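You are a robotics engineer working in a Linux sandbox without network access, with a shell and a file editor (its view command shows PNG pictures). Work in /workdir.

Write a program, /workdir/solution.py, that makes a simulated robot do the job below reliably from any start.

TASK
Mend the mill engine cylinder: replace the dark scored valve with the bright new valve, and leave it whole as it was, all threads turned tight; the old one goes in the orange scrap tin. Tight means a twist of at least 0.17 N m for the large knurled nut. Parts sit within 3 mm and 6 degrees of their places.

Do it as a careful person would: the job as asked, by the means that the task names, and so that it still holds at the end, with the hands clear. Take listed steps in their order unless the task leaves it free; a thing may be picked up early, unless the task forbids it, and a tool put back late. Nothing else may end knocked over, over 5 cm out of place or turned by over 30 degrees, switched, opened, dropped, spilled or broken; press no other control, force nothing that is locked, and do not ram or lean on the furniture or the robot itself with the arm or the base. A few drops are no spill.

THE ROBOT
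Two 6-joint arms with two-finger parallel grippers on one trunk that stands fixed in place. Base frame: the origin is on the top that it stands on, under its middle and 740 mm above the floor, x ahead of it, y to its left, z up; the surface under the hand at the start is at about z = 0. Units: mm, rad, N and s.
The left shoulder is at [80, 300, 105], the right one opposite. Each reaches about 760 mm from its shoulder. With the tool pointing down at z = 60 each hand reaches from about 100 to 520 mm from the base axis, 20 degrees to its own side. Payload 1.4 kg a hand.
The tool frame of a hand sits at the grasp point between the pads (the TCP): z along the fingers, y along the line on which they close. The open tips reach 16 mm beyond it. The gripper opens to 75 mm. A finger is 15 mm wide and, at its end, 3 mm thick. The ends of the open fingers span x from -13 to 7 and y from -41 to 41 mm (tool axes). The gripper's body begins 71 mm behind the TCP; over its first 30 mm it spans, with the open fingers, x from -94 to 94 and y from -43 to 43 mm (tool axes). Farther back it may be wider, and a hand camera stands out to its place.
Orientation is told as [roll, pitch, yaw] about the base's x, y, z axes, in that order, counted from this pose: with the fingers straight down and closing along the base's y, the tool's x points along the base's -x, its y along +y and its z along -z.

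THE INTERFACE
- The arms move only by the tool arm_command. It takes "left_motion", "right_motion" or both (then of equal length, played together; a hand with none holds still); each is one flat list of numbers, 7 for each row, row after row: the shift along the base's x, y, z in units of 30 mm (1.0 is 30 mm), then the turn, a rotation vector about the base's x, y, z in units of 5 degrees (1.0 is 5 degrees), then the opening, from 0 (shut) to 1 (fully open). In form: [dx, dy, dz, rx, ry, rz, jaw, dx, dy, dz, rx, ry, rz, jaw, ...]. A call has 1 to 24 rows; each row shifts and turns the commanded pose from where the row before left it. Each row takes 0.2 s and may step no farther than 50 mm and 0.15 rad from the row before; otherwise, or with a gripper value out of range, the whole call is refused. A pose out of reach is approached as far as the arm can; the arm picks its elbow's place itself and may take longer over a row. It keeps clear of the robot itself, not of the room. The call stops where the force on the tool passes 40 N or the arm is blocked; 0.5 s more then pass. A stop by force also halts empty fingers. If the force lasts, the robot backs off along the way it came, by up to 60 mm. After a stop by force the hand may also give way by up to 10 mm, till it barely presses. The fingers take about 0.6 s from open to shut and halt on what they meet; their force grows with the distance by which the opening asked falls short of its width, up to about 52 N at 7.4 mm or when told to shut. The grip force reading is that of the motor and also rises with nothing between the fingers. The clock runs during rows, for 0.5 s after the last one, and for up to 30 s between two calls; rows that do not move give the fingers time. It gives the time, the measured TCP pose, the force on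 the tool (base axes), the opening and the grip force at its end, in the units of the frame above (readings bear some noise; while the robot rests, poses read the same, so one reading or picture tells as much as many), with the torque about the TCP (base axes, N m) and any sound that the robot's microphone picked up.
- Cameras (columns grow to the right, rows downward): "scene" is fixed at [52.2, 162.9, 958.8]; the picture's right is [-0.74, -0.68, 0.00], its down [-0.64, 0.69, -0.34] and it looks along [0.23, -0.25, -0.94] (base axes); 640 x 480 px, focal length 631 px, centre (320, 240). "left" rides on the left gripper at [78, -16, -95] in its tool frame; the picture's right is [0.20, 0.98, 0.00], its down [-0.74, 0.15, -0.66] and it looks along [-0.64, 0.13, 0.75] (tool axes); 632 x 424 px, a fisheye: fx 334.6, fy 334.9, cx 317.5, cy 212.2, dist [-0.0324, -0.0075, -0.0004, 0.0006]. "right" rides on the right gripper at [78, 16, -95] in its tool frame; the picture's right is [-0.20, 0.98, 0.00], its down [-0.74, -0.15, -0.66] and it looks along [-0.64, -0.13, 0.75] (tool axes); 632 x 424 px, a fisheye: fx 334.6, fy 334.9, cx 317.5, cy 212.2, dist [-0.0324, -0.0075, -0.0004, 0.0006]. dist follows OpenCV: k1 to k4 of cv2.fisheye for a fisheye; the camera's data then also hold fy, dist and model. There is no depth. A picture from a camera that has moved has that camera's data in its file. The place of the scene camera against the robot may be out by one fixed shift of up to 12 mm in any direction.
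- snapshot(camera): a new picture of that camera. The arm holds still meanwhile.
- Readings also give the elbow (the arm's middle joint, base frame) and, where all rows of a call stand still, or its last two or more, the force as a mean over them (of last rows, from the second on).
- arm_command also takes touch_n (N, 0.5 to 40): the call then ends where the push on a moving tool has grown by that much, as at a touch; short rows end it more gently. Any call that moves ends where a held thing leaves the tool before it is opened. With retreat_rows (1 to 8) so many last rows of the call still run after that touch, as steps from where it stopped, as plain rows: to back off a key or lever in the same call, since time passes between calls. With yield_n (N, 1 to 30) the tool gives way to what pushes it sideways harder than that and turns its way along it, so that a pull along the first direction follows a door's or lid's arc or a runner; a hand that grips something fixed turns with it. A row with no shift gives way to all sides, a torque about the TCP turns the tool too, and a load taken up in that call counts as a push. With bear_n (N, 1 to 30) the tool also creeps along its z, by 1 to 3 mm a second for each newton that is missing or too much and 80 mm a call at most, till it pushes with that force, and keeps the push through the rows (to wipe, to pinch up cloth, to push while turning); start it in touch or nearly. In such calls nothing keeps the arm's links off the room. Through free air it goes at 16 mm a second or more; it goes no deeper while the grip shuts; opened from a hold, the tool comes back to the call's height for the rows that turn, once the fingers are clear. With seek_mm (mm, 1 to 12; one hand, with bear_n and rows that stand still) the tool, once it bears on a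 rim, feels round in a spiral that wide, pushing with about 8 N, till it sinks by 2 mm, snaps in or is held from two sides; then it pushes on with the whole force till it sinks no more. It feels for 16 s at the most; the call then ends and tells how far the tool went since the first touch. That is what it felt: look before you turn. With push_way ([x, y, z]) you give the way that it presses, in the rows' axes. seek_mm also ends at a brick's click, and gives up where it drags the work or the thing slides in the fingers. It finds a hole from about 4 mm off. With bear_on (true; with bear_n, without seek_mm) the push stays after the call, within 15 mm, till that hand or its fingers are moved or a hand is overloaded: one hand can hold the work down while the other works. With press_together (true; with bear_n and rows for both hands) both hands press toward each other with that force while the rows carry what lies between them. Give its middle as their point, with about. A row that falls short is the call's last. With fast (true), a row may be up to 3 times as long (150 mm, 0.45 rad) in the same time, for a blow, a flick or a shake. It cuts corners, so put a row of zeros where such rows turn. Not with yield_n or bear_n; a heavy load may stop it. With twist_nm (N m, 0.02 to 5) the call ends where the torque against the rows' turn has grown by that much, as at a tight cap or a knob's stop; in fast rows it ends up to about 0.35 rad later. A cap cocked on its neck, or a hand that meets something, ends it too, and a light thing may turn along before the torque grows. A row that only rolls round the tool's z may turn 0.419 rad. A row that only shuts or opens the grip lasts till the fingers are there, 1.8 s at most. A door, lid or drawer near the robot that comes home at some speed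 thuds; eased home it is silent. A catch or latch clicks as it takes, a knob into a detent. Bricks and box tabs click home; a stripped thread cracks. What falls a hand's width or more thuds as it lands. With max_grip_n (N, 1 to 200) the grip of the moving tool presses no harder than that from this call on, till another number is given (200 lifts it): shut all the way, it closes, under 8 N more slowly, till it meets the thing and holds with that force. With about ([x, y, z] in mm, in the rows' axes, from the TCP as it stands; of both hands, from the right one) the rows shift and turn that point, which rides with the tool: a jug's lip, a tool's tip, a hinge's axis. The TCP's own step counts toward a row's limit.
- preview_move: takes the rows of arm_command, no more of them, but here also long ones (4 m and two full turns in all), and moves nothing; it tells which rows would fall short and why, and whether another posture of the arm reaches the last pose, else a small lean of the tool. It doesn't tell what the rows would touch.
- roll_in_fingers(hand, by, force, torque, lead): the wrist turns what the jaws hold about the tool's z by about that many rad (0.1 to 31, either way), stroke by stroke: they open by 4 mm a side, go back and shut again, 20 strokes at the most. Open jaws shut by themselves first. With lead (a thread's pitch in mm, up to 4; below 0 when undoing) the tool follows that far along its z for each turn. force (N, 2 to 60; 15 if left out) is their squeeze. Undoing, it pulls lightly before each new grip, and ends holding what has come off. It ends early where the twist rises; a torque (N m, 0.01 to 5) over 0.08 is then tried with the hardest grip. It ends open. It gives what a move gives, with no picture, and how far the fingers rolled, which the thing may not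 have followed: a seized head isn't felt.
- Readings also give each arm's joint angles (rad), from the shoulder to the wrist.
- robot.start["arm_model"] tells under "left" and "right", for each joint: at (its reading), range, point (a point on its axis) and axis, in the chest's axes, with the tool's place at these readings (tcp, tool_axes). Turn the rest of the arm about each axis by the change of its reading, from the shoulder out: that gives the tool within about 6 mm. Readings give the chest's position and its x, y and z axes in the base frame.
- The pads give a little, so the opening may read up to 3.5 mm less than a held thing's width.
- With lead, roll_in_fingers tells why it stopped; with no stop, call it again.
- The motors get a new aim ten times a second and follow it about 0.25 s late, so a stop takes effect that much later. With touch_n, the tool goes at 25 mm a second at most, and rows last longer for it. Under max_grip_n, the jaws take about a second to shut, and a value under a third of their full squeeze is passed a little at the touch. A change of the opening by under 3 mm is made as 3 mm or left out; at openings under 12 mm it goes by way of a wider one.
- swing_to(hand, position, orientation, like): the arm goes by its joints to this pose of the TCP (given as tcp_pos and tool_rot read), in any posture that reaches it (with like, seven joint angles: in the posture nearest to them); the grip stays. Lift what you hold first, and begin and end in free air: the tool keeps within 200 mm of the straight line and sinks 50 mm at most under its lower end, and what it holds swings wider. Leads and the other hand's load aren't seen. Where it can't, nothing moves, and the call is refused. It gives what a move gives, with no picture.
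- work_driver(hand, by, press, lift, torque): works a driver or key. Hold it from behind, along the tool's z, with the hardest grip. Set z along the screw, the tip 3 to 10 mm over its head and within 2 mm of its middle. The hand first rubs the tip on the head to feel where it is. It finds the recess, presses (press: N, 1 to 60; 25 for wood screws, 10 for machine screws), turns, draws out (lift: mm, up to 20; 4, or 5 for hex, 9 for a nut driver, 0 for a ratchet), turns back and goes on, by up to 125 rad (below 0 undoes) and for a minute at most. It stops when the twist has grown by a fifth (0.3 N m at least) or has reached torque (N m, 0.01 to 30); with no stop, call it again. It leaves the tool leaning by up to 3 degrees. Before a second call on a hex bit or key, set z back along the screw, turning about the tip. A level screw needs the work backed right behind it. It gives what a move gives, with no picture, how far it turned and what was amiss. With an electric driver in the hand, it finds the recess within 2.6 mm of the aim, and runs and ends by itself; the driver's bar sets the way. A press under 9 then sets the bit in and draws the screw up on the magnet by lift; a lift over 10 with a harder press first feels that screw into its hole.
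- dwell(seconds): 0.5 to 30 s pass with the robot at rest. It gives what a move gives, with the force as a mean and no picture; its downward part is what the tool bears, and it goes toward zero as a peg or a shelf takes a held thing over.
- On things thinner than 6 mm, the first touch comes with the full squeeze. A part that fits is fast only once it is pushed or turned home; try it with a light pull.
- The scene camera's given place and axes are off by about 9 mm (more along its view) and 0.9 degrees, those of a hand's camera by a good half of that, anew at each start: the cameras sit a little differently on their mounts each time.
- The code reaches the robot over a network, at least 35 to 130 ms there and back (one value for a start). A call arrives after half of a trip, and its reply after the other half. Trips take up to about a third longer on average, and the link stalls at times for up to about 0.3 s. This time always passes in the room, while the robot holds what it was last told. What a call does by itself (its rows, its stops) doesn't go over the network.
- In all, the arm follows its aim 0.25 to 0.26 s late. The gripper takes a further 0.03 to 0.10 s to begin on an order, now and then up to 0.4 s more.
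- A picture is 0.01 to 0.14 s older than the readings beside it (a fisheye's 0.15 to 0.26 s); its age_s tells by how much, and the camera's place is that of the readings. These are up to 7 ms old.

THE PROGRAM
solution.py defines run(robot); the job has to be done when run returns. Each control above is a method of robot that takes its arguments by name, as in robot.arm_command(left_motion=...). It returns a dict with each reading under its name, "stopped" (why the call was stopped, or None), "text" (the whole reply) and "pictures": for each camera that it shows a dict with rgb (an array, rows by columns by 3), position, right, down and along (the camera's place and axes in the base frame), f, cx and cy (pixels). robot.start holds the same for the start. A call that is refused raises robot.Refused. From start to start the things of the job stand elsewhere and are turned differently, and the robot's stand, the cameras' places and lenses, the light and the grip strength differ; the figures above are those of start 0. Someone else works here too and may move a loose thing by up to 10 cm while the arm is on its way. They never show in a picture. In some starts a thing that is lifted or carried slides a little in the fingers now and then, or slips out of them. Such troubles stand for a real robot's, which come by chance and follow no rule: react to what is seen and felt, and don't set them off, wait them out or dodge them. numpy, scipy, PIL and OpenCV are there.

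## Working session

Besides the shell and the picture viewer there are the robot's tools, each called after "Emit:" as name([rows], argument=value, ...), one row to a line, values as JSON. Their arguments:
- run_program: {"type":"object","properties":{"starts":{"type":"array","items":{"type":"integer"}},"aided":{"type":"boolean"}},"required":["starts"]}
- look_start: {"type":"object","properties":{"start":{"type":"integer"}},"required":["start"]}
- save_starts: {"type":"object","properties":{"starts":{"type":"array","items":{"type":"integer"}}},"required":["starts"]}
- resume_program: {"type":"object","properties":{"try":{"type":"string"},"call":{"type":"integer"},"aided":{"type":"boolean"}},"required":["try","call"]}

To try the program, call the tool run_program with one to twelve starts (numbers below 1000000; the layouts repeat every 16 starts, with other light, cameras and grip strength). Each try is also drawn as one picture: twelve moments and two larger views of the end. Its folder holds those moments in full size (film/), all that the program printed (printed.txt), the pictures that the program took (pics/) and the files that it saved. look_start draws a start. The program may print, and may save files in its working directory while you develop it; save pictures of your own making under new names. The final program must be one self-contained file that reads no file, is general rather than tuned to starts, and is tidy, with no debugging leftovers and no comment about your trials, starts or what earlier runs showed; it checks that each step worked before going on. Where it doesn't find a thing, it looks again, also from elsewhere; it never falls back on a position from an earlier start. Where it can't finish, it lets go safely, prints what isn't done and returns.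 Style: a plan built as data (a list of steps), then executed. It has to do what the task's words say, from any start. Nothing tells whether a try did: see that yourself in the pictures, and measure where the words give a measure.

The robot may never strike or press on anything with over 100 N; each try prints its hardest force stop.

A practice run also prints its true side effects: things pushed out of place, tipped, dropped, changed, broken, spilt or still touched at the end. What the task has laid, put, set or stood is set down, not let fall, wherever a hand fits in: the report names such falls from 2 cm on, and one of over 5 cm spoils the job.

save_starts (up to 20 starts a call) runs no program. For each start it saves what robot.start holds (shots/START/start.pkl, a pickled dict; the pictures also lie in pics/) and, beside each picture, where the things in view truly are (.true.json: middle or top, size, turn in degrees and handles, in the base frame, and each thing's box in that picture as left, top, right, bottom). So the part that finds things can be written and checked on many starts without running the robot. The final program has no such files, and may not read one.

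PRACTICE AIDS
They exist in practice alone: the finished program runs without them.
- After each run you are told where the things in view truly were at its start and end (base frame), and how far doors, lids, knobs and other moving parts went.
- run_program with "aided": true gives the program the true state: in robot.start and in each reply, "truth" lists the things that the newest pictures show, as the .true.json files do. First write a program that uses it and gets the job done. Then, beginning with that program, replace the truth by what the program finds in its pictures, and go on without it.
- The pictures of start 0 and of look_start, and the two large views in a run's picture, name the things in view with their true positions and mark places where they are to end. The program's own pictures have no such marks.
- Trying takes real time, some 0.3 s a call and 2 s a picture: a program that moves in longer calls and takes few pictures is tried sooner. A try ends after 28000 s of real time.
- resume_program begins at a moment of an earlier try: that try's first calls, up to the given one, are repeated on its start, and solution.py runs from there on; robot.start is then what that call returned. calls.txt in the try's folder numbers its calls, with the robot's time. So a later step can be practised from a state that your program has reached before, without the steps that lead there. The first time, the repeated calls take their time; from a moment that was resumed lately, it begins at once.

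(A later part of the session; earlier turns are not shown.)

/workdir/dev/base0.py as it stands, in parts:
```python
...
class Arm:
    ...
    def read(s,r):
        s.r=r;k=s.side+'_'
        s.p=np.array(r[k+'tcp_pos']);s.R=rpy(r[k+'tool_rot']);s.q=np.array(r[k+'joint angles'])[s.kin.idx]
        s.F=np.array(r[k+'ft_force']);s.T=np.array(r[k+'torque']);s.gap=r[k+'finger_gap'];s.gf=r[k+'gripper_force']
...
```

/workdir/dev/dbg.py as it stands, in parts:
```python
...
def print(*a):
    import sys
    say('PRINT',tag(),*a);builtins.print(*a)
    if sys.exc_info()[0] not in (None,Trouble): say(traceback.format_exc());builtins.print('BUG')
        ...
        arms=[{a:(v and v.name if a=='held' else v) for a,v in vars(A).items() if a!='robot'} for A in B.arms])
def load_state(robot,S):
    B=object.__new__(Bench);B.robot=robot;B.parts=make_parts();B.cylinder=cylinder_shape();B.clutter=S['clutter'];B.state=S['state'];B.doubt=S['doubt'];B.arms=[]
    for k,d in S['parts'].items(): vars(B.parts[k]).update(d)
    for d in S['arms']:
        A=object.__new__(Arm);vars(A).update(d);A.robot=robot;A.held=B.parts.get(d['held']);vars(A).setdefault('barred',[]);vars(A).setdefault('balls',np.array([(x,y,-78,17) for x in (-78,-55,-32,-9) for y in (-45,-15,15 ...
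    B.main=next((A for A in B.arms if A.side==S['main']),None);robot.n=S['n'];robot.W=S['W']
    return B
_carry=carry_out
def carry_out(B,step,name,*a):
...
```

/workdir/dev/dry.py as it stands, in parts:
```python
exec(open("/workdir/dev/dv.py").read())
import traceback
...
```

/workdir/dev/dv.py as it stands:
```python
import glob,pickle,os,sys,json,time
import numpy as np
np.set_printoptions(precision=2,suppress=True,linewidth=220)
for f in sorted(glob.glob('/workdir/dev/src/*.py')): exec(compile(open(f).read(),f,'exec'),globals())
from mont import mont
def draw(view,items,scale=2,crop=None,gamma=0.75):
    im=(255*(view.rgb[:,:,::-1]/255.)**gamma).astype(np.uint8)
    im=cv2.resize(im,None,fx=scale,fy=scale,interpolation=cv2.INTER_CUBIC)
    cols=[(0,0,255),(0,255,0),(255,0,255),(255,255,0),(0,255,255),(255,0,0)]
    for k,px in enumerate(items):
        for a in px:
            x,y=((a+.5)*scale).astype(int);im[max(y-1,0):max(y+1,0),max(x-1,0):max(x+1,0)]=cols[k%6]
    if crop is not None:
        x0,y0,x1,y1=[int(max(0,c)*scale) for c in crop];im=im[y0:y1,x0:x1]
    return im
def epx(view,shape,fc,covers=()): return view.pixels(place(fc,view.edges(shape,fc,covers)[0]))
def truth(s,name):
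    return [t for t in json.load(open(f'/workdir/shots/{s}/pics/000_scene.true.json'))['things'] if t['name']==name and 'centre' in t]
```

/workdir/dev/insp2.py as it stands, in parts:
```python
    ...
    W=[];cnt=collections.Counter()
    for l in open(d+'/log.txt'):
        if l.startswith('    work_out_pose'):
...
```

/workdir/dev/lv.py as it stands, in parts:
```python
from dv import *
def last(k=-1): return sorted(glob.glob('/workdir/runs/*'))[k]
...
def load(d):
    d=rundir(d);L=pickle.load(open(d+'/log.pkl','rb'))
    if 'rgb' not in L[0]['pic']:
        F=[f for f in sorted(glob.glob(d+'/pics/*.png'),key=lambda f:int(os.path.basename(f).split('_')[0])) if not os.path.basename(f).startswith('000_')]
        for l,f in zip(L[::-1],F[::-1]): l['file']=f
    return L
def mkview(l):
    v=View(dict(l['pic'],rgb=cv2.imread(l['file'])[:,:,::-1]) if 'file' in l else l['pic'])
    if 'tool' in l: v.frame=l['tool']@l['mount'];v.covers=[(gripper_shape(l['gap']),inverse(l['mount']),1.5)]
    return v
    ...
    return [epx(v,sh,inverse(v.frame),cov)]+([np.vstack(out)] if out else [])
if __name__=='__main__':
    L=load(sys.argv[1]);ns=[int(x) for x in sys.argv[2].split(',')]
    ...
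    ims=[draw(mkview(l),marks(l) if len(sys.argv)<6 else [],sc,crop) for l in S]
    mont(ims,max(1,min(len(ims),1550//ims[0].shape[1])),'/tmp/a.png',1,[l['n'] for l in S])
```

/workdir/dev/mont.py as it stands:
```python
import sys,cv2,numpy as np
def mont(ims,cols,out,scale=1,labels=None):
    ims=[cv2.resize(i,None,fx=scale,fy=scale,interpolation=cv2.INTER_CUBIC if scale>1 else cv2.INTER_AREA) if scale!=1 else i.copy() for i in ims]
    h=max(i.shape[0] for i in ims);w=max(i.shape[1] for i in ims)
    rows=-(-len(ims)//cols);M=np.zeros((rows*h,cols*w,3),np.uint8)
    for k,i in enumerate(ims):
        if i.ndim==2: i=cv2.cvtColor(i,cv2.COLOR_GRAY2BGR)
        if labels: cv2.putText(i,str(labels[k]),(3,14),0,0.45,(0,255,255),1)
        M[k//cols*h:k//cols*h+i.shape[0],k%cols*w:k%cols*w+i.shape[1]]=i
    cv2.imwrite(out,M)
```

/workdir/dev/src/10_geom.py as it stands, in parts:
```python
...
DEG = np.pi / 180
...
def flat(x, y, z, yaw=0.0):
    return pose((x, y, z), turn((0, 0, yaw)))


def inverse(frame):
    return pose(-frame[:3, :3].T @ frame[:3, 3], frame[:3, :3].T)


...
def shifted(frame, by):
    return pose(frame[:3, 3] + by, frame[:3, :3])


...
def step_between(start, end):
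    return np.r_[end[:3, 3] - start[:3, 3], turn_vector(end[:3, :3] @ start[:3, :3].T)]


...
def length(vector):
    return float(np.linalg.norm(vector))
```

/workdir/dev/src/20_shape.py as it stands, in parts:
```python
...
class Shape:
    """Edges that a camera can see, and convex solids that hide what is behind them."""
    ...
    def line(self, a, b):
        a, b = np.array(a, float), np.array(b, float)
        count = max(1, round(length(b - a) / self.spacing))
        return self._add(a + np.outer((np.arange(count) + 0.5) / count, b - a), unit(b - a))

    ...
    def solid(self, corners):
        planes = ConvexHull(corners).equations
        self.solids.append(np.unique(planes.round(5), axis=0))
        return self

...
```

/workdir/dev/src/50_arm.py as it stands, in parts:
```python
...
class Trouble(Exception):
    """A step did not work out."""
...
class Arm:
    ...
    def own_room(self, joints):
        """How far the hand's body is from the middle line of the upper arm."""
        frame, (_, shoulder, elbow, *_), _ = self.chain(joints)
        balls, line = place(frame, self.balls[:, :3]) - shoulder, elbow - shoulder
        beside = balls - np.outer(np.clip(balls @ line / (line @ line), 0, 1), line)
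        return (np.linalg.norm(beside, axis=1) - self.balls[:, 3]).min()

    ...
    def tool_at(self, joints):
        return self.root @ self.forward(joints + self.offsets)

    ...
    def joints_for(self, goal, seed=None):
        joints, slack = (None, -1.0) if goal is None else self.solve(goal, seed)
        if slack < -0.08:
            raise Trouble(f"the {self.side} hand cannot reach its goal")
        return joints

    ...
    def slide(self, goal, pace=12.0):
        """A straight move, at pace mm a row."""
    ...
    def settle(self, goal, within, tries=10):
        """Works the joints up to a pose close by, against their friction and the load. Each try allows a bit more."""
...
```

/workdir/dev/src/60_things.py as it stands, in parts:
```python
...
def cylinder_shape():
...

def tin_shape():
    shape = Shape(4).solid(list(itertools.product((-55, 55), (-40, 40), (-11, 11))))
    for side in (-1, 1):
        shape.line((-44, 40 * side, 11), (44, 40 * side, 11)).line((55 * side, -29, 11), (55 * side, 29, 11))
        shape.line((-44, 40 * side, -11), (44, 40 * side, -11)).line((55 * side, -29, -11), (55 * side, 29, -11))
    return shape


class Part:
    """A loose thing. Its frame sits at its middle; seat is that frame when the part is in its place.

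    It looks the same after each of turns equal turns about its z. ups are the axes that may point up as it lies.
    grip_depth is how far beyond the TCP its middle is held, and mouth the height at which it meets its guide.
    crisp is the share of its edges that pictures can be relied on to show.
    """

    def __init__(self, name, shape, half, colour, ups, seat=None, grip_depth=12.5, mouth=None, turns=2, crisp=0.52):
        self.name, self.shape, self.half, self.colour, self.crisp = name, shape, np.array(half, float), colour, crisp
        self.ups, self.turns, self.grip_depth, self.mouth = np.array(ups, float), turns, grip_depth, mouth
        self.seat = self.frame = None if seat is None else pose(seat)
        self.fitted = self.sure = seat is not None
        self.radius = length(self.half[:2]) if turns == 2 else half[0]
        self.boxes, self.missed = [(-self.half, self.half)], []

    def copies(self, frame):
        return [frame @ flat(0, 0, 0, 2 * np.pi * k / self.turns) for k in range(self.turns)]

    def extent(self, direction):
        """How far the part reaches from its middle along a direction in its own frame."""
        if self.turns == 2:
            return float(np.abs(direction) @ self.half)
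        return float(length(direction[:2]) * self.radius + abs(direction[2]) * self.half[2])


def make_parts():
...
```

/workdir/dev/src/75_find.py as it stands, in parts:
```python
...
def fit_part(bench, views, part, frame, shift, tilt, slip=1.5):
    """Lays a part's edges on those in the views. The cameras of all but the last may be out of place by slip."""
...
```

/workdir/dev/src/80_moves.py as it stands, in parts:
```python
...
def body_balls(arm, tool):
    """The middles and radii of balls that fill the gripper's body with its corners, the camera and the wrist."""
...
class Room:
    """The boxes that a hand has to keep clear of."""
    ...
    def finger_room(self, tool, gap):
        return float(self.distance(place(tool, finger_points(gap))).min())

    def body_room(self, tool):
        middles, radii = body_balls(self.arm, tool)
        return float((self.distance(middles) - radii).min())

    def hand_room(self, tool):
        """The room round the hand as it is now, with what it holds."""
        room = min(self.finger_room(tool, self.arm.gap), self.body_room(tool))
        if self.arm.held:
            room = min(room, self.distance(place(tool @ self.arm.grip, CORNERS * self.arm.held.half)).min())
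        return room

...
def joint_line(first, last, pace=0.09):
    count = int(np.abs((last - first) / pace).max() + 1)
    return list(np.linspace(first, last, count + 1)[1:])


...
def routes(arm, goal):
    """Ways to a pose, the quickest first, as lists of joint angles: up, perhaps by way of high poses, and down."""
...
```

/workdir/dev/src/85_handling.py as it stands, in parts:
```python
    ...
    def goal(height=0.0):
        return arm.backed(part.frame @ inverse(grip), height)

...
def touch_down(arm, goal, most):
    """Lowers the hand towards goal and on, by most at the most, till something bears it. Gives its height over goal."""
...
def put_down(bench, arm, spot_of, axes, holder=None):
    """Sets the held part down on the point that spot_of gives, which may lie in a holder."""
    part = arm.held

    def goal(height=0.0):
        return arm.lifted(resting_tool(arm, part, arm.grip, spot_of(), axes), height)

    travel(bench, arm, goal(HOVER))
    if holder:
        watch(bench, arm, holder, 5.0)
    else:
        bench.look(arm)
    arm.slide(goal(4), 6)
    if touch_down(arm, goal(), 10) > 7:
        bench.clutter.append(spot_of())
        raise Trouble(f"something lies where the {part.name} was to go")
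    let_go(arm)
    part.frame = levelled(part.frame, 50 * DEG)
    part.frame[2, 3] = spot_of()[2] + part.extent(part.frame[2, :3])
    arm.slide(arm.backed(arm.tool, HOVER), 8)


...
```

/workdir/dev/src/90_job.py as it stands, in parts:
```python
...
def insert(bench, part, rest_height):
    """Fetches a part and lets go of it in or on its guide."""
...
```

```bash
cd /workdir; cat dev/src/30_view.py; cat dev/src/40_calib.py
```

```text
# ---------------------------------------------------------------- pictures


class View:
    """One picture and the place of the camera that took it."""

    def __init__(self, picture):
        self.rgb = np.asarray(picture["rgb"], np.uint8)
        self.height, self.width = self.rgb.shape[:2]
        self.focal = np.array([picture["f"], picture.get("fy", picture["f"])])
        self.centre = np.array([picture["cx"], picture["cy"]]) - 0.5
        self.dist = np.array(picture["dist"]) if picture.get("model") == "fisheye" else None
        axes = Rotation.from_matrix(np.column_stack([picture[k] for k in ("right", "down", "along")]))
        self.frame = pose(picture["position"], axes.as_matrix())
        self.light = cv2.GaussianBlur(self.rgb.astype(np.float32) + 25, (0, 0), 0.7)
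        self.tone = np.log(self.light)
        self.grey = self.tone.mean(axis=2)
        self.red, self.yellow = self.tone[..., 0] - self.tone[..., 1], self.tone[..., 1] - self.tone[..., 2]
        self.ink = 1.8 * self.tone - 0.8 * self.grey[..., None]
        self.covers, self.agree = [], 0.0

    def _bent(self, angle):
        return angle * np.polyval(np.r_[self.dist[::-1], 1], angle ** 2)

    def pixels(self, points):
        """Where points, given in the camera's own frame, lie in the picture."""
        if self.dist is None:
            return points[..., :2] / np.maximum(points[..., 2:], 1) * self.focal + self.centre
        radius = np.linalg.norm(points[..., :2], axis=-1, keepdims=True) + 1e-9
        angle = np.minimum(np.arctan2(radius, points[..., 2:]), 1.5)
        return points[..., :2] * self._bent(angle) / radius * self.focal + self.centre

    def project(self, points):
        return self.pixels(place(inverse(self.frame), points))

    def rays(self, pixels):
        plane = (np.asarray(pixels, float) - self.centre) / self.focal
        depth = np.ones_like(plane[..., :1])
        if self.dist is not None:
            radius = np.linalg.norm(plane, axis=-1, keepdims=True) + 1e-9
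            angle = radius.copy()
            for _ in range(6):
                angle += radius - self._bent(angle)
            plane, depth = plane * np.sin(angle) / radius, np.cos(angle)
        return unit(np.concatenate([plane, depth], axis=-1)) @ self.frame[:3, :3].T

    def inside(self, pixels, border=4):
        inside = np.all((pixels >= border) & (pixels <= np.array([self.width, self.height]) - 1 - border), axis=-1)
        if self.dist is not None:
            inside &= np.linalg.norm(pixels - self.centre, axis=-1) < 328 - border
        return inside

    def clear(self, points, covers=()):
        """Which points, given in the camera's frame, are in the picture with nothing in front."""
        clear = self.inside(self.pixels(points))
        for shape, frame, skin in [*self.covers, *covers]:
            back = inverse(frame)
            clear &= ~shape.hides(back[:3, 3], place(back, points), skin)
        return clear

    def edges(self, shape, frame, covers=()):
        """The visible edge points of a shape at frame (in the camera's frame), in the shape's own."""
        points, tangents = shape.edges(inverse(frame)[:3, 3])
        clear = self.clear(place(frame, points), covers)
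        return points[clear], tangents[clear]

    def across(self, frame, points, tangents):
        """The pixels of edge points, and the directions across their edges."""
        pixels = self.pixels(place(frame, points))
        along = unit(self.pixels(place(frame, points + 0.05 * tangents)) - pixels)
        return pixels, along[:, ::-1] * (1, -1)

    @staticmethod
    def sample(image, pixels):
        pixels = pixels.astype(np.float32)
        return cv2.remap(image, pixels[..., 0], pixels[..., 1], cv2.INTER_LINEAR, borderMode=cv2.BORDER_REPLICATE)

    def steps(self, pixels, normals, reach, brighter=False):
        """Offsets and strengths of the strongest colour steps on a short line through each pixel."""
        offsets = np.arange(-reach - 1.5, reach + 1.6, 0.5)
        line = pixels[:, None] + normals[:, None] * offsets[:, None]
        beside = normals[:, None, ::-1] * (1.2, -1.2)
        colour = sum(self.sample(self.light, line + k * beside) for k in (-1, 0, 1)) / 3
        change, level = colour[:, 4:] - colour[:, :-4], (colour[:, 4:] + colour[:, :-4]).mean(axis=2) / 2
        change = 1.8 * change - 0.8 * change.mean(axis=2, keepdims=True)
        rise = change.mean(axis=2) if brighter else np.sqrt((change ** 2).mean(axis=2))
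        before, here, after = rise[:, :-2], rise[:, 1:-1], rise[:, 2:]
        peaks = np.where((here >= before) & (here > after), here / level[:, 1:-1], 0)
        where = offsets[3:-3] + 0.25 * np.clip((before - after) / (before - 2 * here + after - 1e-9), -1, 1)
        best = np.argsort(-peaks, axis=1)[:, :2 + int(reach) // 4]
        return np.take_along_axis(where, best, 1), np.take_along_axis(peaks, best, 1)


Fit = collections.namedtuple("Fit", "values information agree count")


def best_change(slopes, offsets, trust, at, reach, tries):
    """The change of the parameters that lays most edge points on a colour step, sought from several starts."""
    size = len(at)
    changes = np.random.default_rng(0).normal(size=(tries, size))
    travel = np.sqrt(((changes @ slopes.T) ** 2).mean(axis=1))
    changes *= (np.minimum(1.5, 0.6 * reach / (travel + 1e-9)) * np.sqrt(np.linspace(0, 1, tries)))[:, None]
    for width in np.geomspace(max(reach / 3, 1.0), 0.7, 8 if tries > 1 else 4):
        misses = offsets - (changes @ slopes.T)[..., None]
        weights = trust / (1 + (misses / width) ** 2) ** 2
        nearest = weights.argmax(axis=2)[..., None]
        miss = np.take_along_axis(misses, nearest, 2)[..., 0]
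        weight = np.take_along_axis(weights, nearest, 2)[..., 0] / width ** 2
        information = (slopes.T * weight[:, None]) @ slopes
        pull = (weight * miss) @ slopes - (at + changes)
        changes += np.linalg.solve(information + np.eye(size), pull[..., None])[..., 0]
    support = (trust * np.exp(-((offsets - (changes @ slopes.T)[..., None]) / 1.2) ** 2)).max(axis=2).sum(axis=1)
    best = np.argmax(support - 0.5 * ((at + changes) ** 2).sum(axis=1))
    return changes[best], information[best], support[best] / len(slopes)


def fit_edges(sights, frames_of, spread, reach=None, start=None, brighter=False):
    """Changes some values till the edges of a shape lie on colour steps.

    Each sight is a view and a function that gives the shape's visible edges. frames_of(values) gives the shape's
    frame as each of these cameras has it, and spread is how uncertain the values are beforehand.
    """
    spread = np.asarray(spread, float)
    values = np.zeros(len(spread)) if start is None else np.array(start, float)
    while True:
        probes = [frames_of(values + 1e-3 * step) for step in np.diag(spread)]
        lines, slopes = [], []
        for k, ((view, edges), frame) in enumerate(zip(sights, frames_of(values))):
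            points, tangents = edges(frame)
            if len(points) >= 4:
                pixels, normals = view.across(frame, points, tangents)
                moved = view.pixels(np.array([place(probe[k], points) for probe in probes]))
                slopes.append(((moved - pixels) * normals).sum(axis=2).T / 1e-3)
                lines.append((view, pixels, normals))
        if not lines:
            return Fit(values, np.zeros((len(spread),) * 2), 0.0, 0)
        slopes = np.vstack(slopes)
        reach = reach or int(np.clip(2.5 * np.sqrt((slopes ** 2).sum(axis=1).mean()), 5, 36))
        offsets, strengths = np.concatenate([view.steps(*line, reach, brighter) for view, *line in lines], axis=1)
        trust = np.clip((strengths - 0.03) / 0.17, 0, 1)
        change, information, agree = best_change(slopes, offsets, trust, values / spread, reach,
                                                 1 if reach < 4 else 4 * reach)
        values = values + change * spread
        if reach <= 2:
            return Fit(values, information / np.outer(spread, spread), float(agree), len(trust))
        reach = max(2, round(reach / 2.3))


def calibrate_mount(shots, mount):
    """The camera's true frame in the tool's, from the fingers' outlines in shots of (view, gap)."""
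    def outline(gap):
        points, tangents = [], []
        for side in (-1, 1):
            corners = (FINGER + (0, gap / 2, 0)) * (1, side, 1)
            for a, b, count, first, last in FINGER_EDGES:
                points.append(corners[a] + np.outer(np.linspace(first, last, count), corners[b] - corners[a]))
                tangents.append(np.tile(side * unit(corners[b] - corners[a]), (count, 1)))
        return np.vstack(points), np.vstack(tangents)

    shifts = np.array(list(itertools.product(np.arange(-15, 15.1, 1.5), repeat=3)))
    scores = np.zeros(len(shifts))
    for view, gap in shots:
        points, tangents = outline(gap)
        normals = view.across(inverse(mount), points, tangents)[1]
        pixels = view.pixels(place(inverse(mount), points - shifts[:, None]))
        grey = cv2.GaussianBlur(view.grey, (0, 0), 1.5)
        rise = view.sample(grey, pixels + 2.5 * normals) - view.sample(grey, pixels - 2.5 * normals)
        scores += np.clip(rise, -0.3, 0.3).mean(axis=1)
    sights = [(view, lambda _, edges=outline(gap): edges) for view, gap in shots]
    fits = [fit_edges(sights, lambda values: [inverse(nudged(mount, values))] * len(shots), [4] * 3 + [0.3 * DEG] * 3,
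                      8, np.r_[shift, 0, 0, 0], brighter=True) for shift in shifts[np.argsort(-scores)[:4]]]
    best = max(fits, key=lambda fit: fit.agree)
    return nudged(mount, best.values), best.agree
```

```bash
cd /workdir/dev; cat > /tmp/tin1.py <<'E'
import sys;sys.path.insert(0,'/workdir/dev')
exec(open('/workdir/dev/lv.py').read().split("if __name__")[0].replace('from dv import *',open('/workdir/dev/dv.py').read()))
L=load('038_start526')
ims=[]
for n in (282,284):
    l=min(L,key=lambda l:abs(l['n']-n));v=mkview(l)
    F=flat(151,66,23,87*DEG)
    ims.append(draw(v,[epx(v,tin_shape(),inverse(v.frame)@F)],2,(100,60,520,400)))
mont(ims,2,'/tmp/a.png',1,[282,284])
E
python /tmp/tin1.py
```

```text
(no output)
```

View /tmp/a.png

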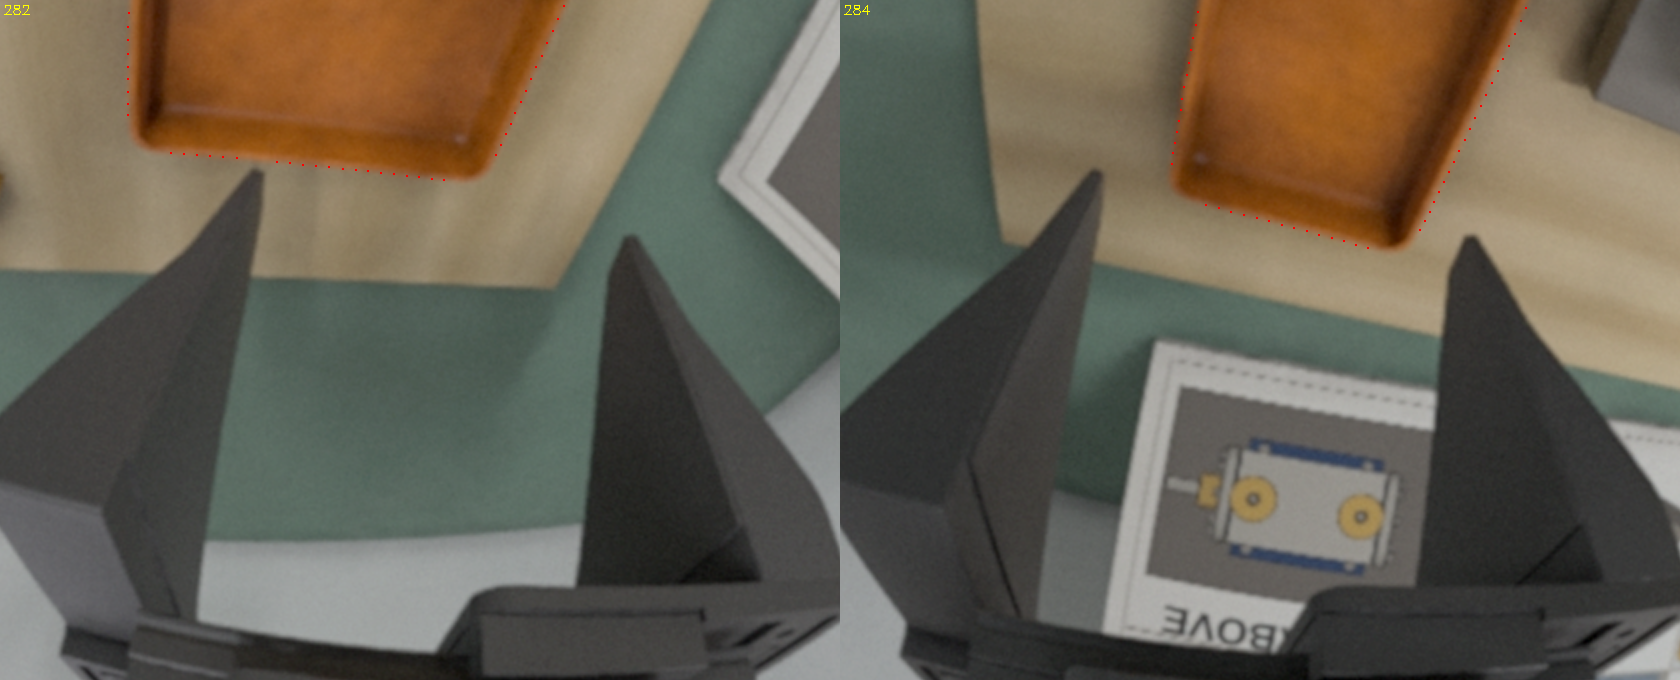

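```bash
cd /workdir/dev; cat > /tmp/tin2.py <<'E'
import sys,re;sys.path.insert(0,'/workdir/dev')
exec(open('/workdir/dev/lv.py').read().split("if __name__")[0].replace('from dv import *',open('/workdir/dev/dv.py').read()))
cases=[]
for d in sorted(glob.glob('/workdir/runs/0[23]*')):
    if not os.path.exists(d+'/log.txt') or not os.path.exists(d+'/log.pkl'): continue
    txt=open(d+'/log.txt').read()
    for m in re.finditer(r'look #(\d+) [^\n]*\n      look #(\d+) [^\n]*\n    work_out_pose [^\n]*\n  inspect #\d+ t=\d+ tin [^\n]*TRUE tin\[(\d+),(-?\d+),(\d+)\]/(-?\d+)',txt):
        cases.append((d,int(m[1]),int(m[2]),flat(*map(float,m.groups()[2:5]),float(m[6])*DEG)))
print(len(cases))
def mk(inset,top=11):
    shape = Shape(4).solid(list(itertools.product((inset-55, 55-inset), (inset-40, 40-inset), (-11, top))))
    for side in (-1, 1):
      for z in (top,-11):
        shape.line((-44, (40-inset) * side, z), (44, (40-inset) * side, z)).line(((55-inset) * side, -29, z), ((55-inset) * side, 29, z))
    return shape
class B: 
    covers=staticmethod(lambda v,p,s:[(CYL,inverse(v.frame),s)])
CYL=cylinder_shape();tin=make_parts()['tin']
res={}
for d,a,b,F in cases[-40:]:
    L=load(d)
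    try: V=[mkview(next(l for l in L if l['n']==n)) for n in (a,b)]
    except Exception as e: continue
    for key in [(0,11),(0.8,11),(1.3,11),(1.8,11),(1,10),(0.5,10)]:
        tin.shape=mk(*key)
        fr_,fit=fit_part(B,V,tin,shifted(F,(2,2,-2)),3,0.7)
        res.setdefault(key,[]).append(np.r_[(fr_-F)[:3,3],fit.agree])
for k,v in res.items(): print(k,len(v),np.mean(v,0),np.std(v,0))
E
OMP_NUM_THREADS=1 python /tmp/tin2.py
```

```text
46
(0, 11) 40 [ 2.73  4.06 -4.62  0.94] [1.08 0.96 0.92 0.02]
(0.8, 11) 40 [ 2.19  2.48 -2.31  0.95] [0.62 0.44 0.42 0.02]
(1.3, 11) 40 [ 1.83  1.41 -0.78  0.94] [0.41 0.38 0.44 0.03]
(1.8, 11) 40 [1.39 0.19 0.91 0.89] [0.47 0.44 0.58 0.04]
(1, 10) 40 [ 2.05  2.07 -0.72  0.94] [0.53 0.42 0.44 0.03]
(0.5, 10) 40 [ 2.4   3.14 -2.24  0.94] [0.76 0.48 0.44 0.02]
```

```bash
cd /workdir/dev; python - <<'E'
s=open('/tmp/tin2.py').read()
s=s.replace('''def mk(inset,top=11):''','''def mk(inset,low):
    shape = Shape(4).solid([(x*(55-i),y*(40-i),z) for x in (-1,1) for y in (-1,1) for i,z in ((inset,11),(abs(low),-11))])
    for side in (-1, 1):
      for i,z in ((inset,11),(low,-11))[:2 if low>0 else 1]:
        shape.line((-44, (40-i) * side, z), (44, (40-i) * side, z)).line(((55-i) * side, -29, z), ((55-i) * side, 29, z))
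    return shape
def mk0(inset,top=11):''').replace("[(0,11),(0.8,11),(1.3,11),(1.8,11),(1,10),(0.5,10)]","[(1.5,1.5),(1.5,-1.5),(1.5,3),(1.5,5),(1.2,-1.5),(1.0,4)]")
open('/tmp/tin3.py','w').write(s)
E
OMP_NUM_THREADS=1 python /tmp/tin3.py
```

```text
46
(1.5, 1.5) 40 [ 1.69  0.96 -0.15  0.93] [0.35 0.38 0.47 0.03]
(1.5, -1.5) 40 [ 1.69  0.99 -0.18  0.95] [0.35 0.37 0.46 0.02]
(1.5, 3) 40 [ 1.68  1.02 -0.22  0.91] [0.38 0.34 0.41 0.05]
(1.5, 5) 40 [ 1.69  0.98 -0.16  0.91] [0.35 0.39 0.49 0.05]
(1.2, -1.5) 40 [ 1.9   1.63 -1.09  0.95] [0.45 0.39 0.43 0.02]
(1.0, 4) 40 [ 2.05  2.05 -1.7   0.95] [0.53 0.41 0.41 0.02]
```

```bash
cd /workdir/dev; python - <<'E'
import re
p='src/60_things.py';s=open(p).read()
old=s[s.index('def tin_shape():'):s.index('class Part:')]
new='''def tin_shape():
    shape = Shape(4).solid(list(itertools.product((-53.5, 53.5), (-38.5, 38.5), (-11, 11))))
    for side, z in itertools.product((-1, 1), (-11, 11)):
        shape.line((-44, 38.5 * side, z), (44, 38.5 * side, z)).line((53.5 * side, -29, z), (53.5 * side, 29, z))
    return shape


'''
open(p,'w').write(s.replace(old,new))
p='src/85_handling.py';s=open(p).read()
old='''    arm.slide(goal(4), 6)
    if touch_down(arm, goal(), 10) > 7:
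        bench.clutter.append(spot_of())
        raise Trouble(f"something lies where the {part.name} was to go")
'''
new='''    arm.slide(goal(4), 6)
    arm.settle(goal(4), 2.5, 4)
    if touch_down(arm, goal(), 10) > (15 if holder else 7):
        if holder:
            holder.sure = False
        else:
            bench.clutter.append(spot_of())
        raise Trouble(f"something lies where the {part.name} was to go")
'''
assert old in s
open(p,'w').write(s.replace(old,new))
E
grep -n "NOWAY\|PRINT" ../runs/038_start523/log.txt ../runs/038_start515/log.txt | cut -c1-330; ls ../runs/038_start5*/noway*
```

```text
../runs/038_start523/log.txt:179:NOWAY #267 t=358 from l p[202.   75.7  83.3] z[22.6 10.4] yaw25 F[ 1. -2.  0.] Tz-0.03 gap74.9/0 to [157.  -59.1  82.5]/-74.5/180.0 ['run', 'run', 'carry_out', 'carry_out', 'put_back', 'locate', 'g', 'inspect', 'travel']
../runs/038_start523/log.txt:181:PRINT #267 t=358 put_back: the left hand has no free way
../runs/038_start523/log.txt:182:NOWAY #267 t=358 from l p[202.   75.7  83.3] z[22.6 10.4] yaw25 F[ 1. -2.  0.] Tz-0.03 gap74.9/0 to [157.  -59.1 102.5]/-74.5/180.0 ['run', 'run', 'carry_out', 'carry_out', 'put_back', 'locate', 'g', 'inspect', 'travel']
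../runs/038_start523/log.txt:184:PRINT #267 t=358 put_back: the left hand has no free way
../runs/038_start523/log.txt:245:PRINT #338 t=473 put_back: the chest is not where it should be
../runs/038_start523/log.txt:436:PRINT #600 t=761 screw_on: the front nut slipped out of the fingers
../runs/038_start523/log.txt:571:PRINT #791 t=978 The cylinder is mended.
../runs/038_start515/log.txt:520:PRINT #804 t=946 The cylinder is mended.
../runs/038_start523/noway267.pkl
```

```bash
cd /workdir/dev; sed -n 160,250p ../runs/038_start523/log.txt | cut -c1-250; cat > /tmp/nw.py <<'E'
exec(open('/workdir/dev/dv.py').read())
src=open('/workdir/dev/dbg.py').read()
exec(src[src.index('def load_state'):src.index('_carry=carry_out')])
S,goal=pickle.load(open(sys.argv[1],'rb'))
class R: pass
B=load_state(R,S);arm=B.arms[0]
room = Room(B, arm)
room.boxes += [(other.tool, (-100, -65, -230), (100, 65, 16)) for other in B.arms if other is not arm]
ends = [(end, room.hand_room(end)) for end in (arm.tool, goal)]
print([e[1] for e in ends], arm.joints, arm.joints_for(goal), arm.base)
def spare_at(tool):
    steps = [(step_between(tool, end), there) for end, there in ends]
    needed = min(there - 2 + 0.25 * length(step[:2]) + 10 * length(step[3:]) for step, there in steps)
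    return room.hand_room(tool) - min(18.0, needed)
R_=routes(arm,goal);print(len(R_))
out=[]
for route in R_:
    js=[j for leg in itertools.pairwise(route) for j in joint_line(*leg)]
    sp=[(min(spare_at(arm.tool_at(j)),arm.own_room(j)-55),k) for k,j in enumerate(js)]
    s,k=min(sp);T=arm.tool_at(js[k])
    mid,rad=body_balls(arm,T)
    axes, origins, lows, highs = room.stacked
    pts=mid;local=(pts-origins)@axes;beyond=np.maximum(lows-local,local-highs)
    D=np.linalg.norm(np.maximum(beyond,0),axis=-1)+np.minimum(beyond.max(-1),0)-rad
    out.append((s,len(route),k,len(js),T[:3,3],room.finger_room(T,arm.gap),room.body_room(T),np.unravel_index(D.argmin(),D.shape),arm.own_room(js[k])))
for o in sorted(out,key=lambda o:-o[0])[:10]: print(o)
E
OMP_NUM_THREADS=1 python /tmp/nw.py ../runs/038_start523/noway267.pkl
```

```text
      look #244 t=328 l 0.66 at [  1.8  -2.9 147.9] moved [ 1.1 -0.6 -2.1]
      look #246 t=330 l 0.68 at [  1.3  -1.8 125. ] moved [ 0.1 -0.6 -0.3]
    line_up #247 t=331 miss [-0.  -0.1 -0.3 -0.   0.1  0.2]
      look #249 t=332 l 0.67 at [  0.5  -0.1 107.7] moved [ 0.2 -0.2  0.8]
      look #252 t=334 l 0.67 at [ -0.2   0.4 105.4] moved [-0.   0.  -0.4]
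    line_up #252 t=334 miss [ 0.2 -0.4 -0.4 -0.1  0.1  0.1]
    close_on #253 t=335 l p[ -0.3  -0.  104.7] z[ 0.2 -0.1] yaw-0 F[-1.  0.  1.] Tz0.01 gap21.6/52 TRUE old[0,0,91]/0/0
      look #256 t=337 l 0.72 at [  1.4   0.5 124.5] moved [0.8 0.5 0. ] held -1.00 [ 0.  -0.  14.4] [-0.2 -0.1]
  grasp #256 t=337 old valve l p[  1.4   0.5 124.5] z[ 0.2 -0. ] yaw-0 F[-0.  1. -2.] Tz0.02 gap21.6/52 TRUE old[1,1,110]/0/0
      look #259 t=347 l 0.82 at [197.6  76.   89. ] moved [-0.9 -2.1  0.1] held -1.00 [ 0.1  0.1 14.4] [-0.2 -0.1]
    watch #259 t=347 tin [204.   77.7  19.7]/-0.1/0.7 TRUE tin[200,75,23]/0/0
      td start #260 t=349 7.8 goal [199.8  75.7  41.6] F [-0.2  0.6 -0.2] sag [ 2. -3. -4.  0.  1.  1.] lead [ 1. 23. -3. -5. -6. -1.] TRUE old[203,78,32]/25/19
    touch_down #263 t=353 2.9 l p[201.6  76.8  44.5] z[17.6  8.3] yaw25 F[ 0. -0.  4.] Tz0.05 gap21.6/52 [205.9  79.   30.9]/24.7/19.7 TRUE old[206,79,28]/25/20
    let_go #264 t=354 l p[202.7  76.3  49.3] z[17.9  8.4] yaw25 F[ 0. -0.  1.] Tz0.01 gap35.6/0
  put_down #265 t=356 l p[202.5  76.8  90.2] z[22.8 10.5] yaw25 F[ 2. -4.  0.] Tz-0.01 gap35.6/0 TRUE new[155,-60,21]/-9/0 chest[72,119,22]/27/0 plate[-48,121,17]/27/0 old[207,79,25]/25/0 tin[200,75,23]/0/0 cyl[0,0,68]/0/0
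      look #266 t=356 l 0.74 at [202.3  75.8  83.8] moved [-0.2 -1.  -6.5]
    watch #266 t=356 old valve [205.   77.5  26.4]/26.0/1.8 TRUE old[207,79,25]/25/0
--- 6 True #266 t=356 cyl [194.   26.2] -90.9 off [  6  14 -12   1  44 -49   0   0   0   0   0   0] TRUE new[155,-60,21]/-9/0 chest[72,119,22]/27/0 plate[-48,121,17]/27/0 old[207,79,25]/25/0 tin[200,75,23]/0/0 cyl[0,0,68]/0/0
=== 7 put_back new valve #266 t=356 real 535
NOWAY #267 t=358 from l p[202.   75.7  83.3] z[22.6 10.4] yaw25 F[ 1. -2.  0.] Tz-0.03 gap74.9/0 to [157.  -59.1  82.5]/-74.5/180.0 ['run', 'run', 'carry_out', 'carry_out', 'put_back', 'locate', 'g', 'inspect', 'travel']
  inspect #267 t=358 RAISED the left hand has no free way
PRINT #267 t=358 put_back: the left hand has no free way
NOWAY #267 t=358 from l p[202.   75.7  83.3] z[22.6 10.4] yaw25 F[ 1. -2.  0.] Tz-0.03 gap74.9/0 to [157.  -59.1 102.5]/-74.5/180.0 ['run', 'run', 'carry_out', 'carry_out', 'put_back', 'locate', 'g', 'inspect', 'travel']
  inspect #267 t=358 RAISED the left hand has no free way
PRINT #267 t=358 put_back: the left hand has no free way
      look #270 t=366 l 0.68 at [158.  -56.1 136.1] moved [-0.2  2.5  3.5]
      look #273 t=376 l 0.76 at [147.3 -18.2 158.2] moved [-1.  -1.  -1.4]
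    work_out_pose #273 t=376 2 [155.1 -59.9  21. ]/170.9/0.3 0.67 sup 133
    work_out_pose #273 t=376 2 [158.2 -60.2  19.2]/-93.7/87.9 0.51 sup 31
  inspect #273 t=376 new valve [157.  -59.1  20.5] left [155.1 -59.9  20.5]/-9.1/0.0 TRUE new[155,-60,21]/-9/0
      look #277 t=390 l 0.63 at [157.2 -60.6  82.1] moved [1.7 1.6 0.5]
    watch #277 t=390 new valve [155.5 -58.4  18.2]/-9.6/1.1 TRUE new[155,-60,21]/-9/0
      look #279 t=392 l 0.56 at [156.6 -61.1  55.8] moved [ 1.  -3.   0.6]
    watch #279 t=392 new valve [156.8 -59.9  21.1]/-9.4/1.2 TRUE new[155,-60,21]/-9/0
    line_up #279 t=392 miss [ 0.1  1.3 -1.4  0.3  0.8  0.4]
      look #281 t=394 l 0.53 at [156.8 -58.6  37.3] moved [-1.2  1.4 -1.7]
    watch #281 t=394 new valve [155.6 -59.3  19.9]/-9.3/1.0 TRUE new[155,-60,21]/-9/0
      look #285 t=396 l 0.53 at [155.4 -58.3  34.1] moved [-0.3  0.3 -1. ]
    watch #285 t=396 new valve [155.4 -59.1  20.1]/-9.7/1.1 TRUE new[155,-60,21]/-9/0
    line_up #285 t=396 miss [-0.  -0.7  0.4 -0.  -0.1 -0.3]
    close_on #286 t=397 l p[155.  -57.8  34.7] z[-0.  0.] yaw81 F[-1.  1. -0.] Tz0.03 gap23.0/52 TRUE new[154,-60,21]/-10/0
      look #288 t=399 l 0.64 at [156.  -57.4  77.6] moved [ 1.2  0.5 -2.3] held -1.00 [ 1.8  0.3 14.6] [0.1 0. ]
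  grasp #288 t=399 new valve l p[156.  -57.4  77.6] z[0.1 0.2] yaw81 F[-0.  3. -1.] Tz0.02 gap23.0/52 TRUE new[155,-59,66]/-10/0
      look #291 t=407 l 0.99 at [-218.7   74.8   85.3] moved [4.9 4.9 2.4] held -1.00 [ 2.   0.2 14.8] [3.  0.6]
      td start #292 t=410 5.0 goal [-221.9   70.7   36. ] F [-0.7  0.6  1.1] sag [-1.  1. -8.  1.  2. -7.] lead [-1. 16.  6. -9. -1. -4.] TRUE new[-218,69,27]/76/4
    touch_down #295 t=414 -1.2 l p[-221.8   69.    34.8] z[ 0.2 -0. ] yaw166 F[-1.  0.  5.] Tz-0.02 gap23.0/52 [-219.8   68.3   20. ]/75.5/2.9 TRUE new[-218,68,21]/76/4
    let_go #296 t=414 l p[-221.2   68.5   36.1] z[0.3 0.1] yaw166 F[ 0. -0. -1.] Tz0.01 gap37.1/0
  put_down #297 t=416 l p[-221.5   68.5   82.7] z[0.4 0.6] yaw166 F[ 1.  0. -0.] Tz0.02 gap37.1/0 TRUE new[-218,68,21]/76/0 plate[-48,121,17]/27/0 nut[-118,11,19]/-29/0 nut[-118,70,19]/-53/0 cyl[0,0,68]/0/0 tin[200,75,23]/0/0
  relay #297 t=416 True new valve TRUE new[-218,68,21]/76/0
      look #300 t=423 l 0.53 at [-225.4   65.6   85.2] moved [-5.  -0.5  1.8]
      look #302 t=427 l 1.00 at [-216.5   70.6   83.7] moved [ 4.6  0.5 -0.4]
    work_out_pose #302 t=427 2 [-219.7   70.    18.4]/75.6/0.2 0.61 sup 93
    work_out_pose #302 t=427 2 [-220.9   66.5   20.8]/-45.4/116.4 0.50 sup 34
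  inspect #302 t=427 new valve [-219.8   68.3   20.5] left [-219.7   70.    20.5]/75.6/0.0 TRUE new[-218,68,21]/76/0
      look #305 t=434 l 0.81 at [-221.4   70.4   78. ] moved [-2.   0.4 -2.2]
    watch #305 t=434 new valve [-218.5   67.5   22.6]/76.5/2.6 TRUE new[-218,68,21]/76/0
      look #307 t=436 l 0.80 at [-218.7   67.1   56.8] moved [0.  0.2 2.3]
    watch #307 t=436 new valve [-218.7   68.    20.7]/76.9/1.2 TRUE new[-218,68,21]/76/0
    line_up #308 t=436 miss [ 0.1 -0.6 -0.5  0.3  0.  -0.1]
      look #310 t=438 l 0.81 at [-217.4   68.    37.1] moved [ 1.1 -0.6  1.6]
    watch #310 t=438 new valve [-218.2   67.2   21.2]/75.7/0.8 TRUE new[-218,68,21]/76/0
    line_up #311 t=439 miss [-0.2 -0.3 -0.6 -0.2 -0.1  0.1]
    close_on #312 t=440 l p[-218.    67.3   35.1] z[ 0. -0.] yaw76 F[-0.  1.  0.] Tz-0.02 gap21.6/52 TRUE new[-218,68,21]/76/0
      look #314 t=442 l 0.81 at [-218.2   69.3   78.8] moved [-0.7  1.7 -2.2] held -1.00 [-0.2  0.1 14.4] [ 0.1 -0. ]
  grasp #314 t=442 new valve l p[-218.2   69.3   78.8] z[0.1 0.8] yaw75 F[ 1.  1. -2.] Tz-0.01 gap21.6/52 TRUE new[-218,70,65]/76/1
      look #316 t=447 l 0.74 at [ -3.9  -0.4 156.1] moved [-5.3  1.6  1.5] held -1.00 [ 0.   0.  14.5] [ 0.1 -0. ]
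      look #318 t=450 l 0.72 at [  0.5   0.6 113.6] moved [-1.6  0.  -0.9] held -1.00 [ 0.1  0.  14.6] [ 0. -0.]
      look #321 t=451 l 0.72 at [  0.5  -0.2 110.5] moved [ 0.5 -0.2 -1.3] held -1.00 [ 0.1 -0.1 14.5] [ 0. -0.]
    line_up #325 t=455 miss [-0.3 -0.1 -0.4  0.   0.1 -0.4]
      td start #325 t=455 6.9 goal [  0.1   0.1 105. ] F [ 0.3 -1.4  0.2] sag [ -3.  -2.  -6.  -1.   0. -10.] lead [ -3. -15.   8.  -5.   4.   3.] TRUE new[1,-1,97]/0/3
    touch_down #328 t=459 -0.1 l p[  0.6   0.  105. ] z[0.1 0.2] yaw-0 F[-0.  1.  1.] Tz0.04 gap21.6/52 [ 0.6  0.  90.4]/-0.1/0.3 TRUE new[0,0,91]/-1/3
      look #329 t=459 l 0.71 at [  0.1  -0.5 106.6] moved [-0.5 -0.5  1.6] held -1.00 [ 0.1 -0.1 14.5] [ 0. -0.]
      td start #329 t=459 1.6 goal [  0.1   0.1 105. ] F [-0.4  0.7  1. ] sag [ -3.  -2.  -6.  -1.   0. -10.] lead [ -4.  -6.  22. -19.   2.  -7.] TRUE new[0,0,91]/-1/3
    touch_down #330 t=460 1.3 l p[ -0.3  -0.1 106.3] z[0.3 0. ] yaw-0 F[-0.  1.  3.] Tz0.01 gap21.6/52 [-0.3 -0.2 91.8]/-0.1/0.3 TRUE new[0,0,91]/-1/3
    let_go #331 t=462 l p[ -0.4  -0.9 107.5] z[0.3 0. ] yaw-0 F[-1.  1. -0.] Tz0.00 gap38.5/0
  insert #331 t=462 new valve TRUE new[0,0,91]/-1/0
      look #333 t=463 l 0.70 at [  1.7   0.3 134.4] moved [ 1.1  0.3 -0.5]
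      look #335 t=468 l 0.69 at [  0.4  -1.3 151.3] moved [ 0.7 -0.7  0.8]
    seating_error #335 t=468 0.84 [ 0.1 -0.4 92.2]/-1.2/2.7 TRUE new[0,0,91]/-1/0
--- 7 True #335 t=468 cyl [193.1  25.9] -91.1 off [ 10  13 -11   1  44 -50   0   0   0   0   0   0] TRUE new[0,0,91]/-1/0 chest[72,119,22]/27/0 plate[-48,121,17]/27/0 nut[-118,11,19]/-29/0 nut[-118,70,19]/-53/0 old[207,79,25]/25/0 cyl[0,0,68]/0/0 tin
=== 8 put_back chest #335 t=468 real 658
      look #338 t=473 l 0.68 at [ 64.8 118.9  82.2] moved [ 1.  -0.6  2.1]
    watch #338 t=473 RAISED the chest is not where it should be
  grasp #338 t=473 RAISED the chest is not where it should be
  insert #338 t=473 RAISED the chest is not where it should be
PRINT #338 t=473 put_back: the chest is not where it should be
      look #340 t=476 l 0.48 at [ 65.2 121.7  87.8] moved [-0.9  1.7 -1.7]
      look #342 t=480 l 0.59 at [56.3 98.1 90. ] moved [-1.4 -1.4  0.6]
    work_out_pose #342 t=480 2 [ 45.7 100.2  21.5]/26.5/0.4 0.91 sup 191
  inspect #342 t=480 chest [ 66. 121.  22.] left [ 45.7 100.2  22. ]/26.5/0.0 TRUE chest[50,100,22]/27/0
      look #344 t=488 l 0.54 at [-48.  123.3  85.5] moved [ 1.3  0.9 -0.7]Traceback (most recent call last):
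  File "/tmp/nw.py", line 1, in <module>
    exec(open('/workdir/dev/dv.py').read())
    ~~~~^^^^^^^^^^^^^^^^^^^^^^^^^^^^^^^^^^^
  File "<string>", line 5, in <module>
ModuleNotFoundError: No module named 'mont'
```

```bash
cd /workdir/dev; PYTHONPATH=. OMP_NUM_THREADS=1 python /tmp/nw.py ../runs/038_start523/noway267.pkl 2>&1 | sed 's/np.float64//g; s/np.int64//g; s/array//g'
```

```text
Traceback (most recent call last):
  File "/tmp/nw.py", line 1, in <module>
    exec(open('/workdir/dev/dv.py').read())
    ~~~~^^^^^^^^^^^^^^^^^^^^^^^^^^^^^^^^^^^
  File "<string>", line 4, in <module>
  File "/workdir/dev/src/10_geom.py", line 10, in <module>
    import cv2
ModuleNotFoundError: No module named 'cv2'
```

```bash
cd /workdir/dev; cp /tmp/nw.py nw.py; OMP_NUM_THREADS=1 python nw.py ../runs/038_start523/noway267.pkl 2>&1 | sed 's/np.float64//g; s/np.int64//g; s/array//g'
```

```text
[10.463375495467396, 18.02643976222045] [1.15 0.76 0.94 0.98 1.53 0.06] [1.29 0.65 1.02 1.46 1.53 1.61] [-271.59 -138.44    0.  ]
210
(-9.605176812110301, 3, 11, 20, ([177.03, -12.03, 123.87]), 30.034080523032475, 8.394823187889699, ((25), (28)), (224.70215281374573))
(-9.605176812110301, 4, 13, 22, ([177.03, -12.03, 123.87]), 30.034080523032475, 8.394823187889699, ((25), (28)), (224.70215281374573))
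(-9.773702535324489, 4, 4, 21, ([193.86,  46.77, 153.21]), 34.3122994635726, 8.226297464675511, ((25), (8)), (218.10533742434475))
(-9.773702535324489, 5, 6, 23, ([193.86,  46.77, 153.21]), 34.3122994635726, 8.226297464675511, ((25), (8)), (218.10533742434475))
(-10.182023655088205, 5, 4, 22, ([193.72,  46.76, 157.37]), 30.201462205151348, 7.817976344911795, ((25), (8)), (219.33943945412614))
(-10.182023655088205, 6, 6, 24, ([193.72,  46.76, 157.37]), 30.201462205151348, 7.817976344911795, ((25), (8)), (219.33943945412614))
(-10.390998683126432, 6, 4, 23, ([193.59,  46.74, 161.03]), 26.852820902559355, 7.609001316873568, ((25), (0)), (218.51132320452047))
(-10.390998683126432, 7, 6, 25, ([193.59,  46.74, 161.03]), 26.852820902559355, 7.609001316873568, ((25), (0)), (218.51132320452047))
(-10.608146647820119, 5, 3, 25, ([202.04,  75.72, 123.27]), 71.02953671485064, -2.1446589384703856, ((25), (28)), (191.9034078731122))
(-10.608146647820119, 6, 3, 26, ([202.04,  75.72, 123.27]), 71.02953671485064, -2.1446589384703856, ((25), (28)), (191.9034078731122))
```

```bash
cd /workdir; grep -h "seating_error" runs/02[0-8]*/log.txt runs/03*/log.txt | grep -v RAISED | awk '{print $4,$0}' | sort -rn | head -30 | cut -c1-170; grep -h "seating_error" runs/02[0-8]*/log.txt runs/03*/log.txt | wc -l; grep -h PRINT runs/038_start5{13,25}/log.txt
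```

```text
0.85     seating_error #338 t=438 0.85 [-0.8 -0.6 92.2]/-0.2/3.2 TRUE new[0,0,91]/-180/0
0.84     seating_error #335 t=468 0.84 [ 0.1 -0.4 92.2]/-1.2/2.7 TRUE new[0,0,91]/-1/0
0.79     seating_error #358 t=492 0.79 [-0.5 -0.2 92.1]/179.8/2.9 TRUE new[0,0,91]/0/0
0.78     seating_error #326 t=398 0.78 [-0.7 -0.5 92.1]/-0.3/2.8 TRUE new[0,0,91]/0/0
0.66     seating_error #480 t=651 0.66 [ 0.5 -0.3 91.8]/0.4/2.7 TRUE new[1,0,91]/-180/0
0.65     seating_error #378 t=480 0.65 [ 0.2 -0.7 91.8]/-0.6/3.0 TRUE new[1,0,91]/-180/0
0.60     seating_error #319 t=411 0.60 [-1.1 -0.5 91.7]/0.5/2.7 TRUE new[-1,0,91]/0/0
0.59     seating_error #591 t=725 0.59 [ 0.3 -0.6 91.7]/179.8/2.5 TRUE new[1,0,91]/0/0
0.59     seating_error #346 t=457 0.59 [-0.6  0.1 91.7]/0.0/2.9 TRUE new[0,0,91]/-180/0
0.58     seating_error #549 t=822 0.58 [ 0.3 -0.4 91.5]/0.7/3.4 TRUE new[1,0,91]/-180/0
0.58     seating_error #460 t=639 0.58 [-0.6 -0.1 91.7]/0.2/2.6 TRUE new[0,0,91]/0/0
0.57     seating_error #417 t=526 0.57 [-1.1 -0.3 91.5]/0.3/3.4 TRUE new[-1,0,91]/0/0
0.54     seating_error #384 t=490 0.54 [-0.2 -0.4 91.4]/0.4/3.2 TRUE new[0,0,91]/0/0
0.49     seating_error #469 t=751 0.49 [ 0.1  0.  91.5]/0.9/2.8 TRUE new[0,0,91]/0/0
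0.49     seating_error #317 t=437 0.49 [-0.2 -0.4 91.5]/0.3/2.5 TRUE new[0,0,91]/0/0
0.48     seating_error #460 t=611 0.48 [-1.  -0.2 91.5]/0.5/1.2 TRUE new[-1,0,91]/0/0
0.43     seating_error #299 t=404 0.43 [-0.9 -0.6 91.4]/-179.4/2.3 TRUE new[-1,0,91]/-180/0
0.41     seating_error #414 t=586 0.41 [-0.2 -0.3 91.3]/179.7/1.6 TRUE new[0,0,91]/-1/0
0.36     seating_error #377 t=469 0.36 [-0.9 -0.1 91. ]/-0.1/2.1 TRUE new[-1,0,91]/0/0
0.35     seating_error #372 t=486 0.35 [ 0.7 -0.8 91.5]/-0.3/0.3 TRUE chest[0,0,92]/0/0
0.34     seating_error #385 t=514 0.34 [-0.4 -0.4 91.2]/179.8/1.6 TRUE new[0,0,91]/0/0
0.32     seating_error #324 t=445 0.32 [-0.5 -0.2 91.1]/-0.1/1.8 TRUE new[0,0,91]/-180/0
0.31     seating_error #363 t=461 0.31 [ 0.9 -0.1 91.4]/-0.2/0.2 TRUE chest[0,0,92]/0/0
0.30     seating_error #537 t=710 0.30 [-0.9 -0.1 91.4]/-0.3/0.2 TRUE chest[0,0,92]/0/0
0.30     seating_error #418 t=527 0.30 [-0.9 -0.2 91.4]/0.1/0.1 TRUE chest[0,0,92]/0/0
0.29     seating_error #396 t=493 0.29 [-0.5 -0.2 91.1]/179.9/1.6 TRUE new[0,0,91]/0/0
0.29     seating_error #326 t=438 0.29 [-0.9  0.1 91. ]/0.2/1.5 TRUE new[-1,0,91]/0/0
0.26     seating_error #518 t=747 0.26 [-0.4 -0.6 91.4]/0.1/0.4 TRUE chest[0,-1,92]/0/180
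0.26     seating_error #410 t=536 0.26 [ -0.7  -0.4 106.6]/-0.3/0.0 TRUE plate[0,0,107]/0/0
0.25     seating_error #579 t=740 0.25 [ 0.7 -0.2 91.4]/-0.2/0.3 TRUE chest[0,0,92]/0/0
72
PRINT #782 t=880 The cylinder is mended.
PRINT #690 t=860 The cylinder is mended.
```

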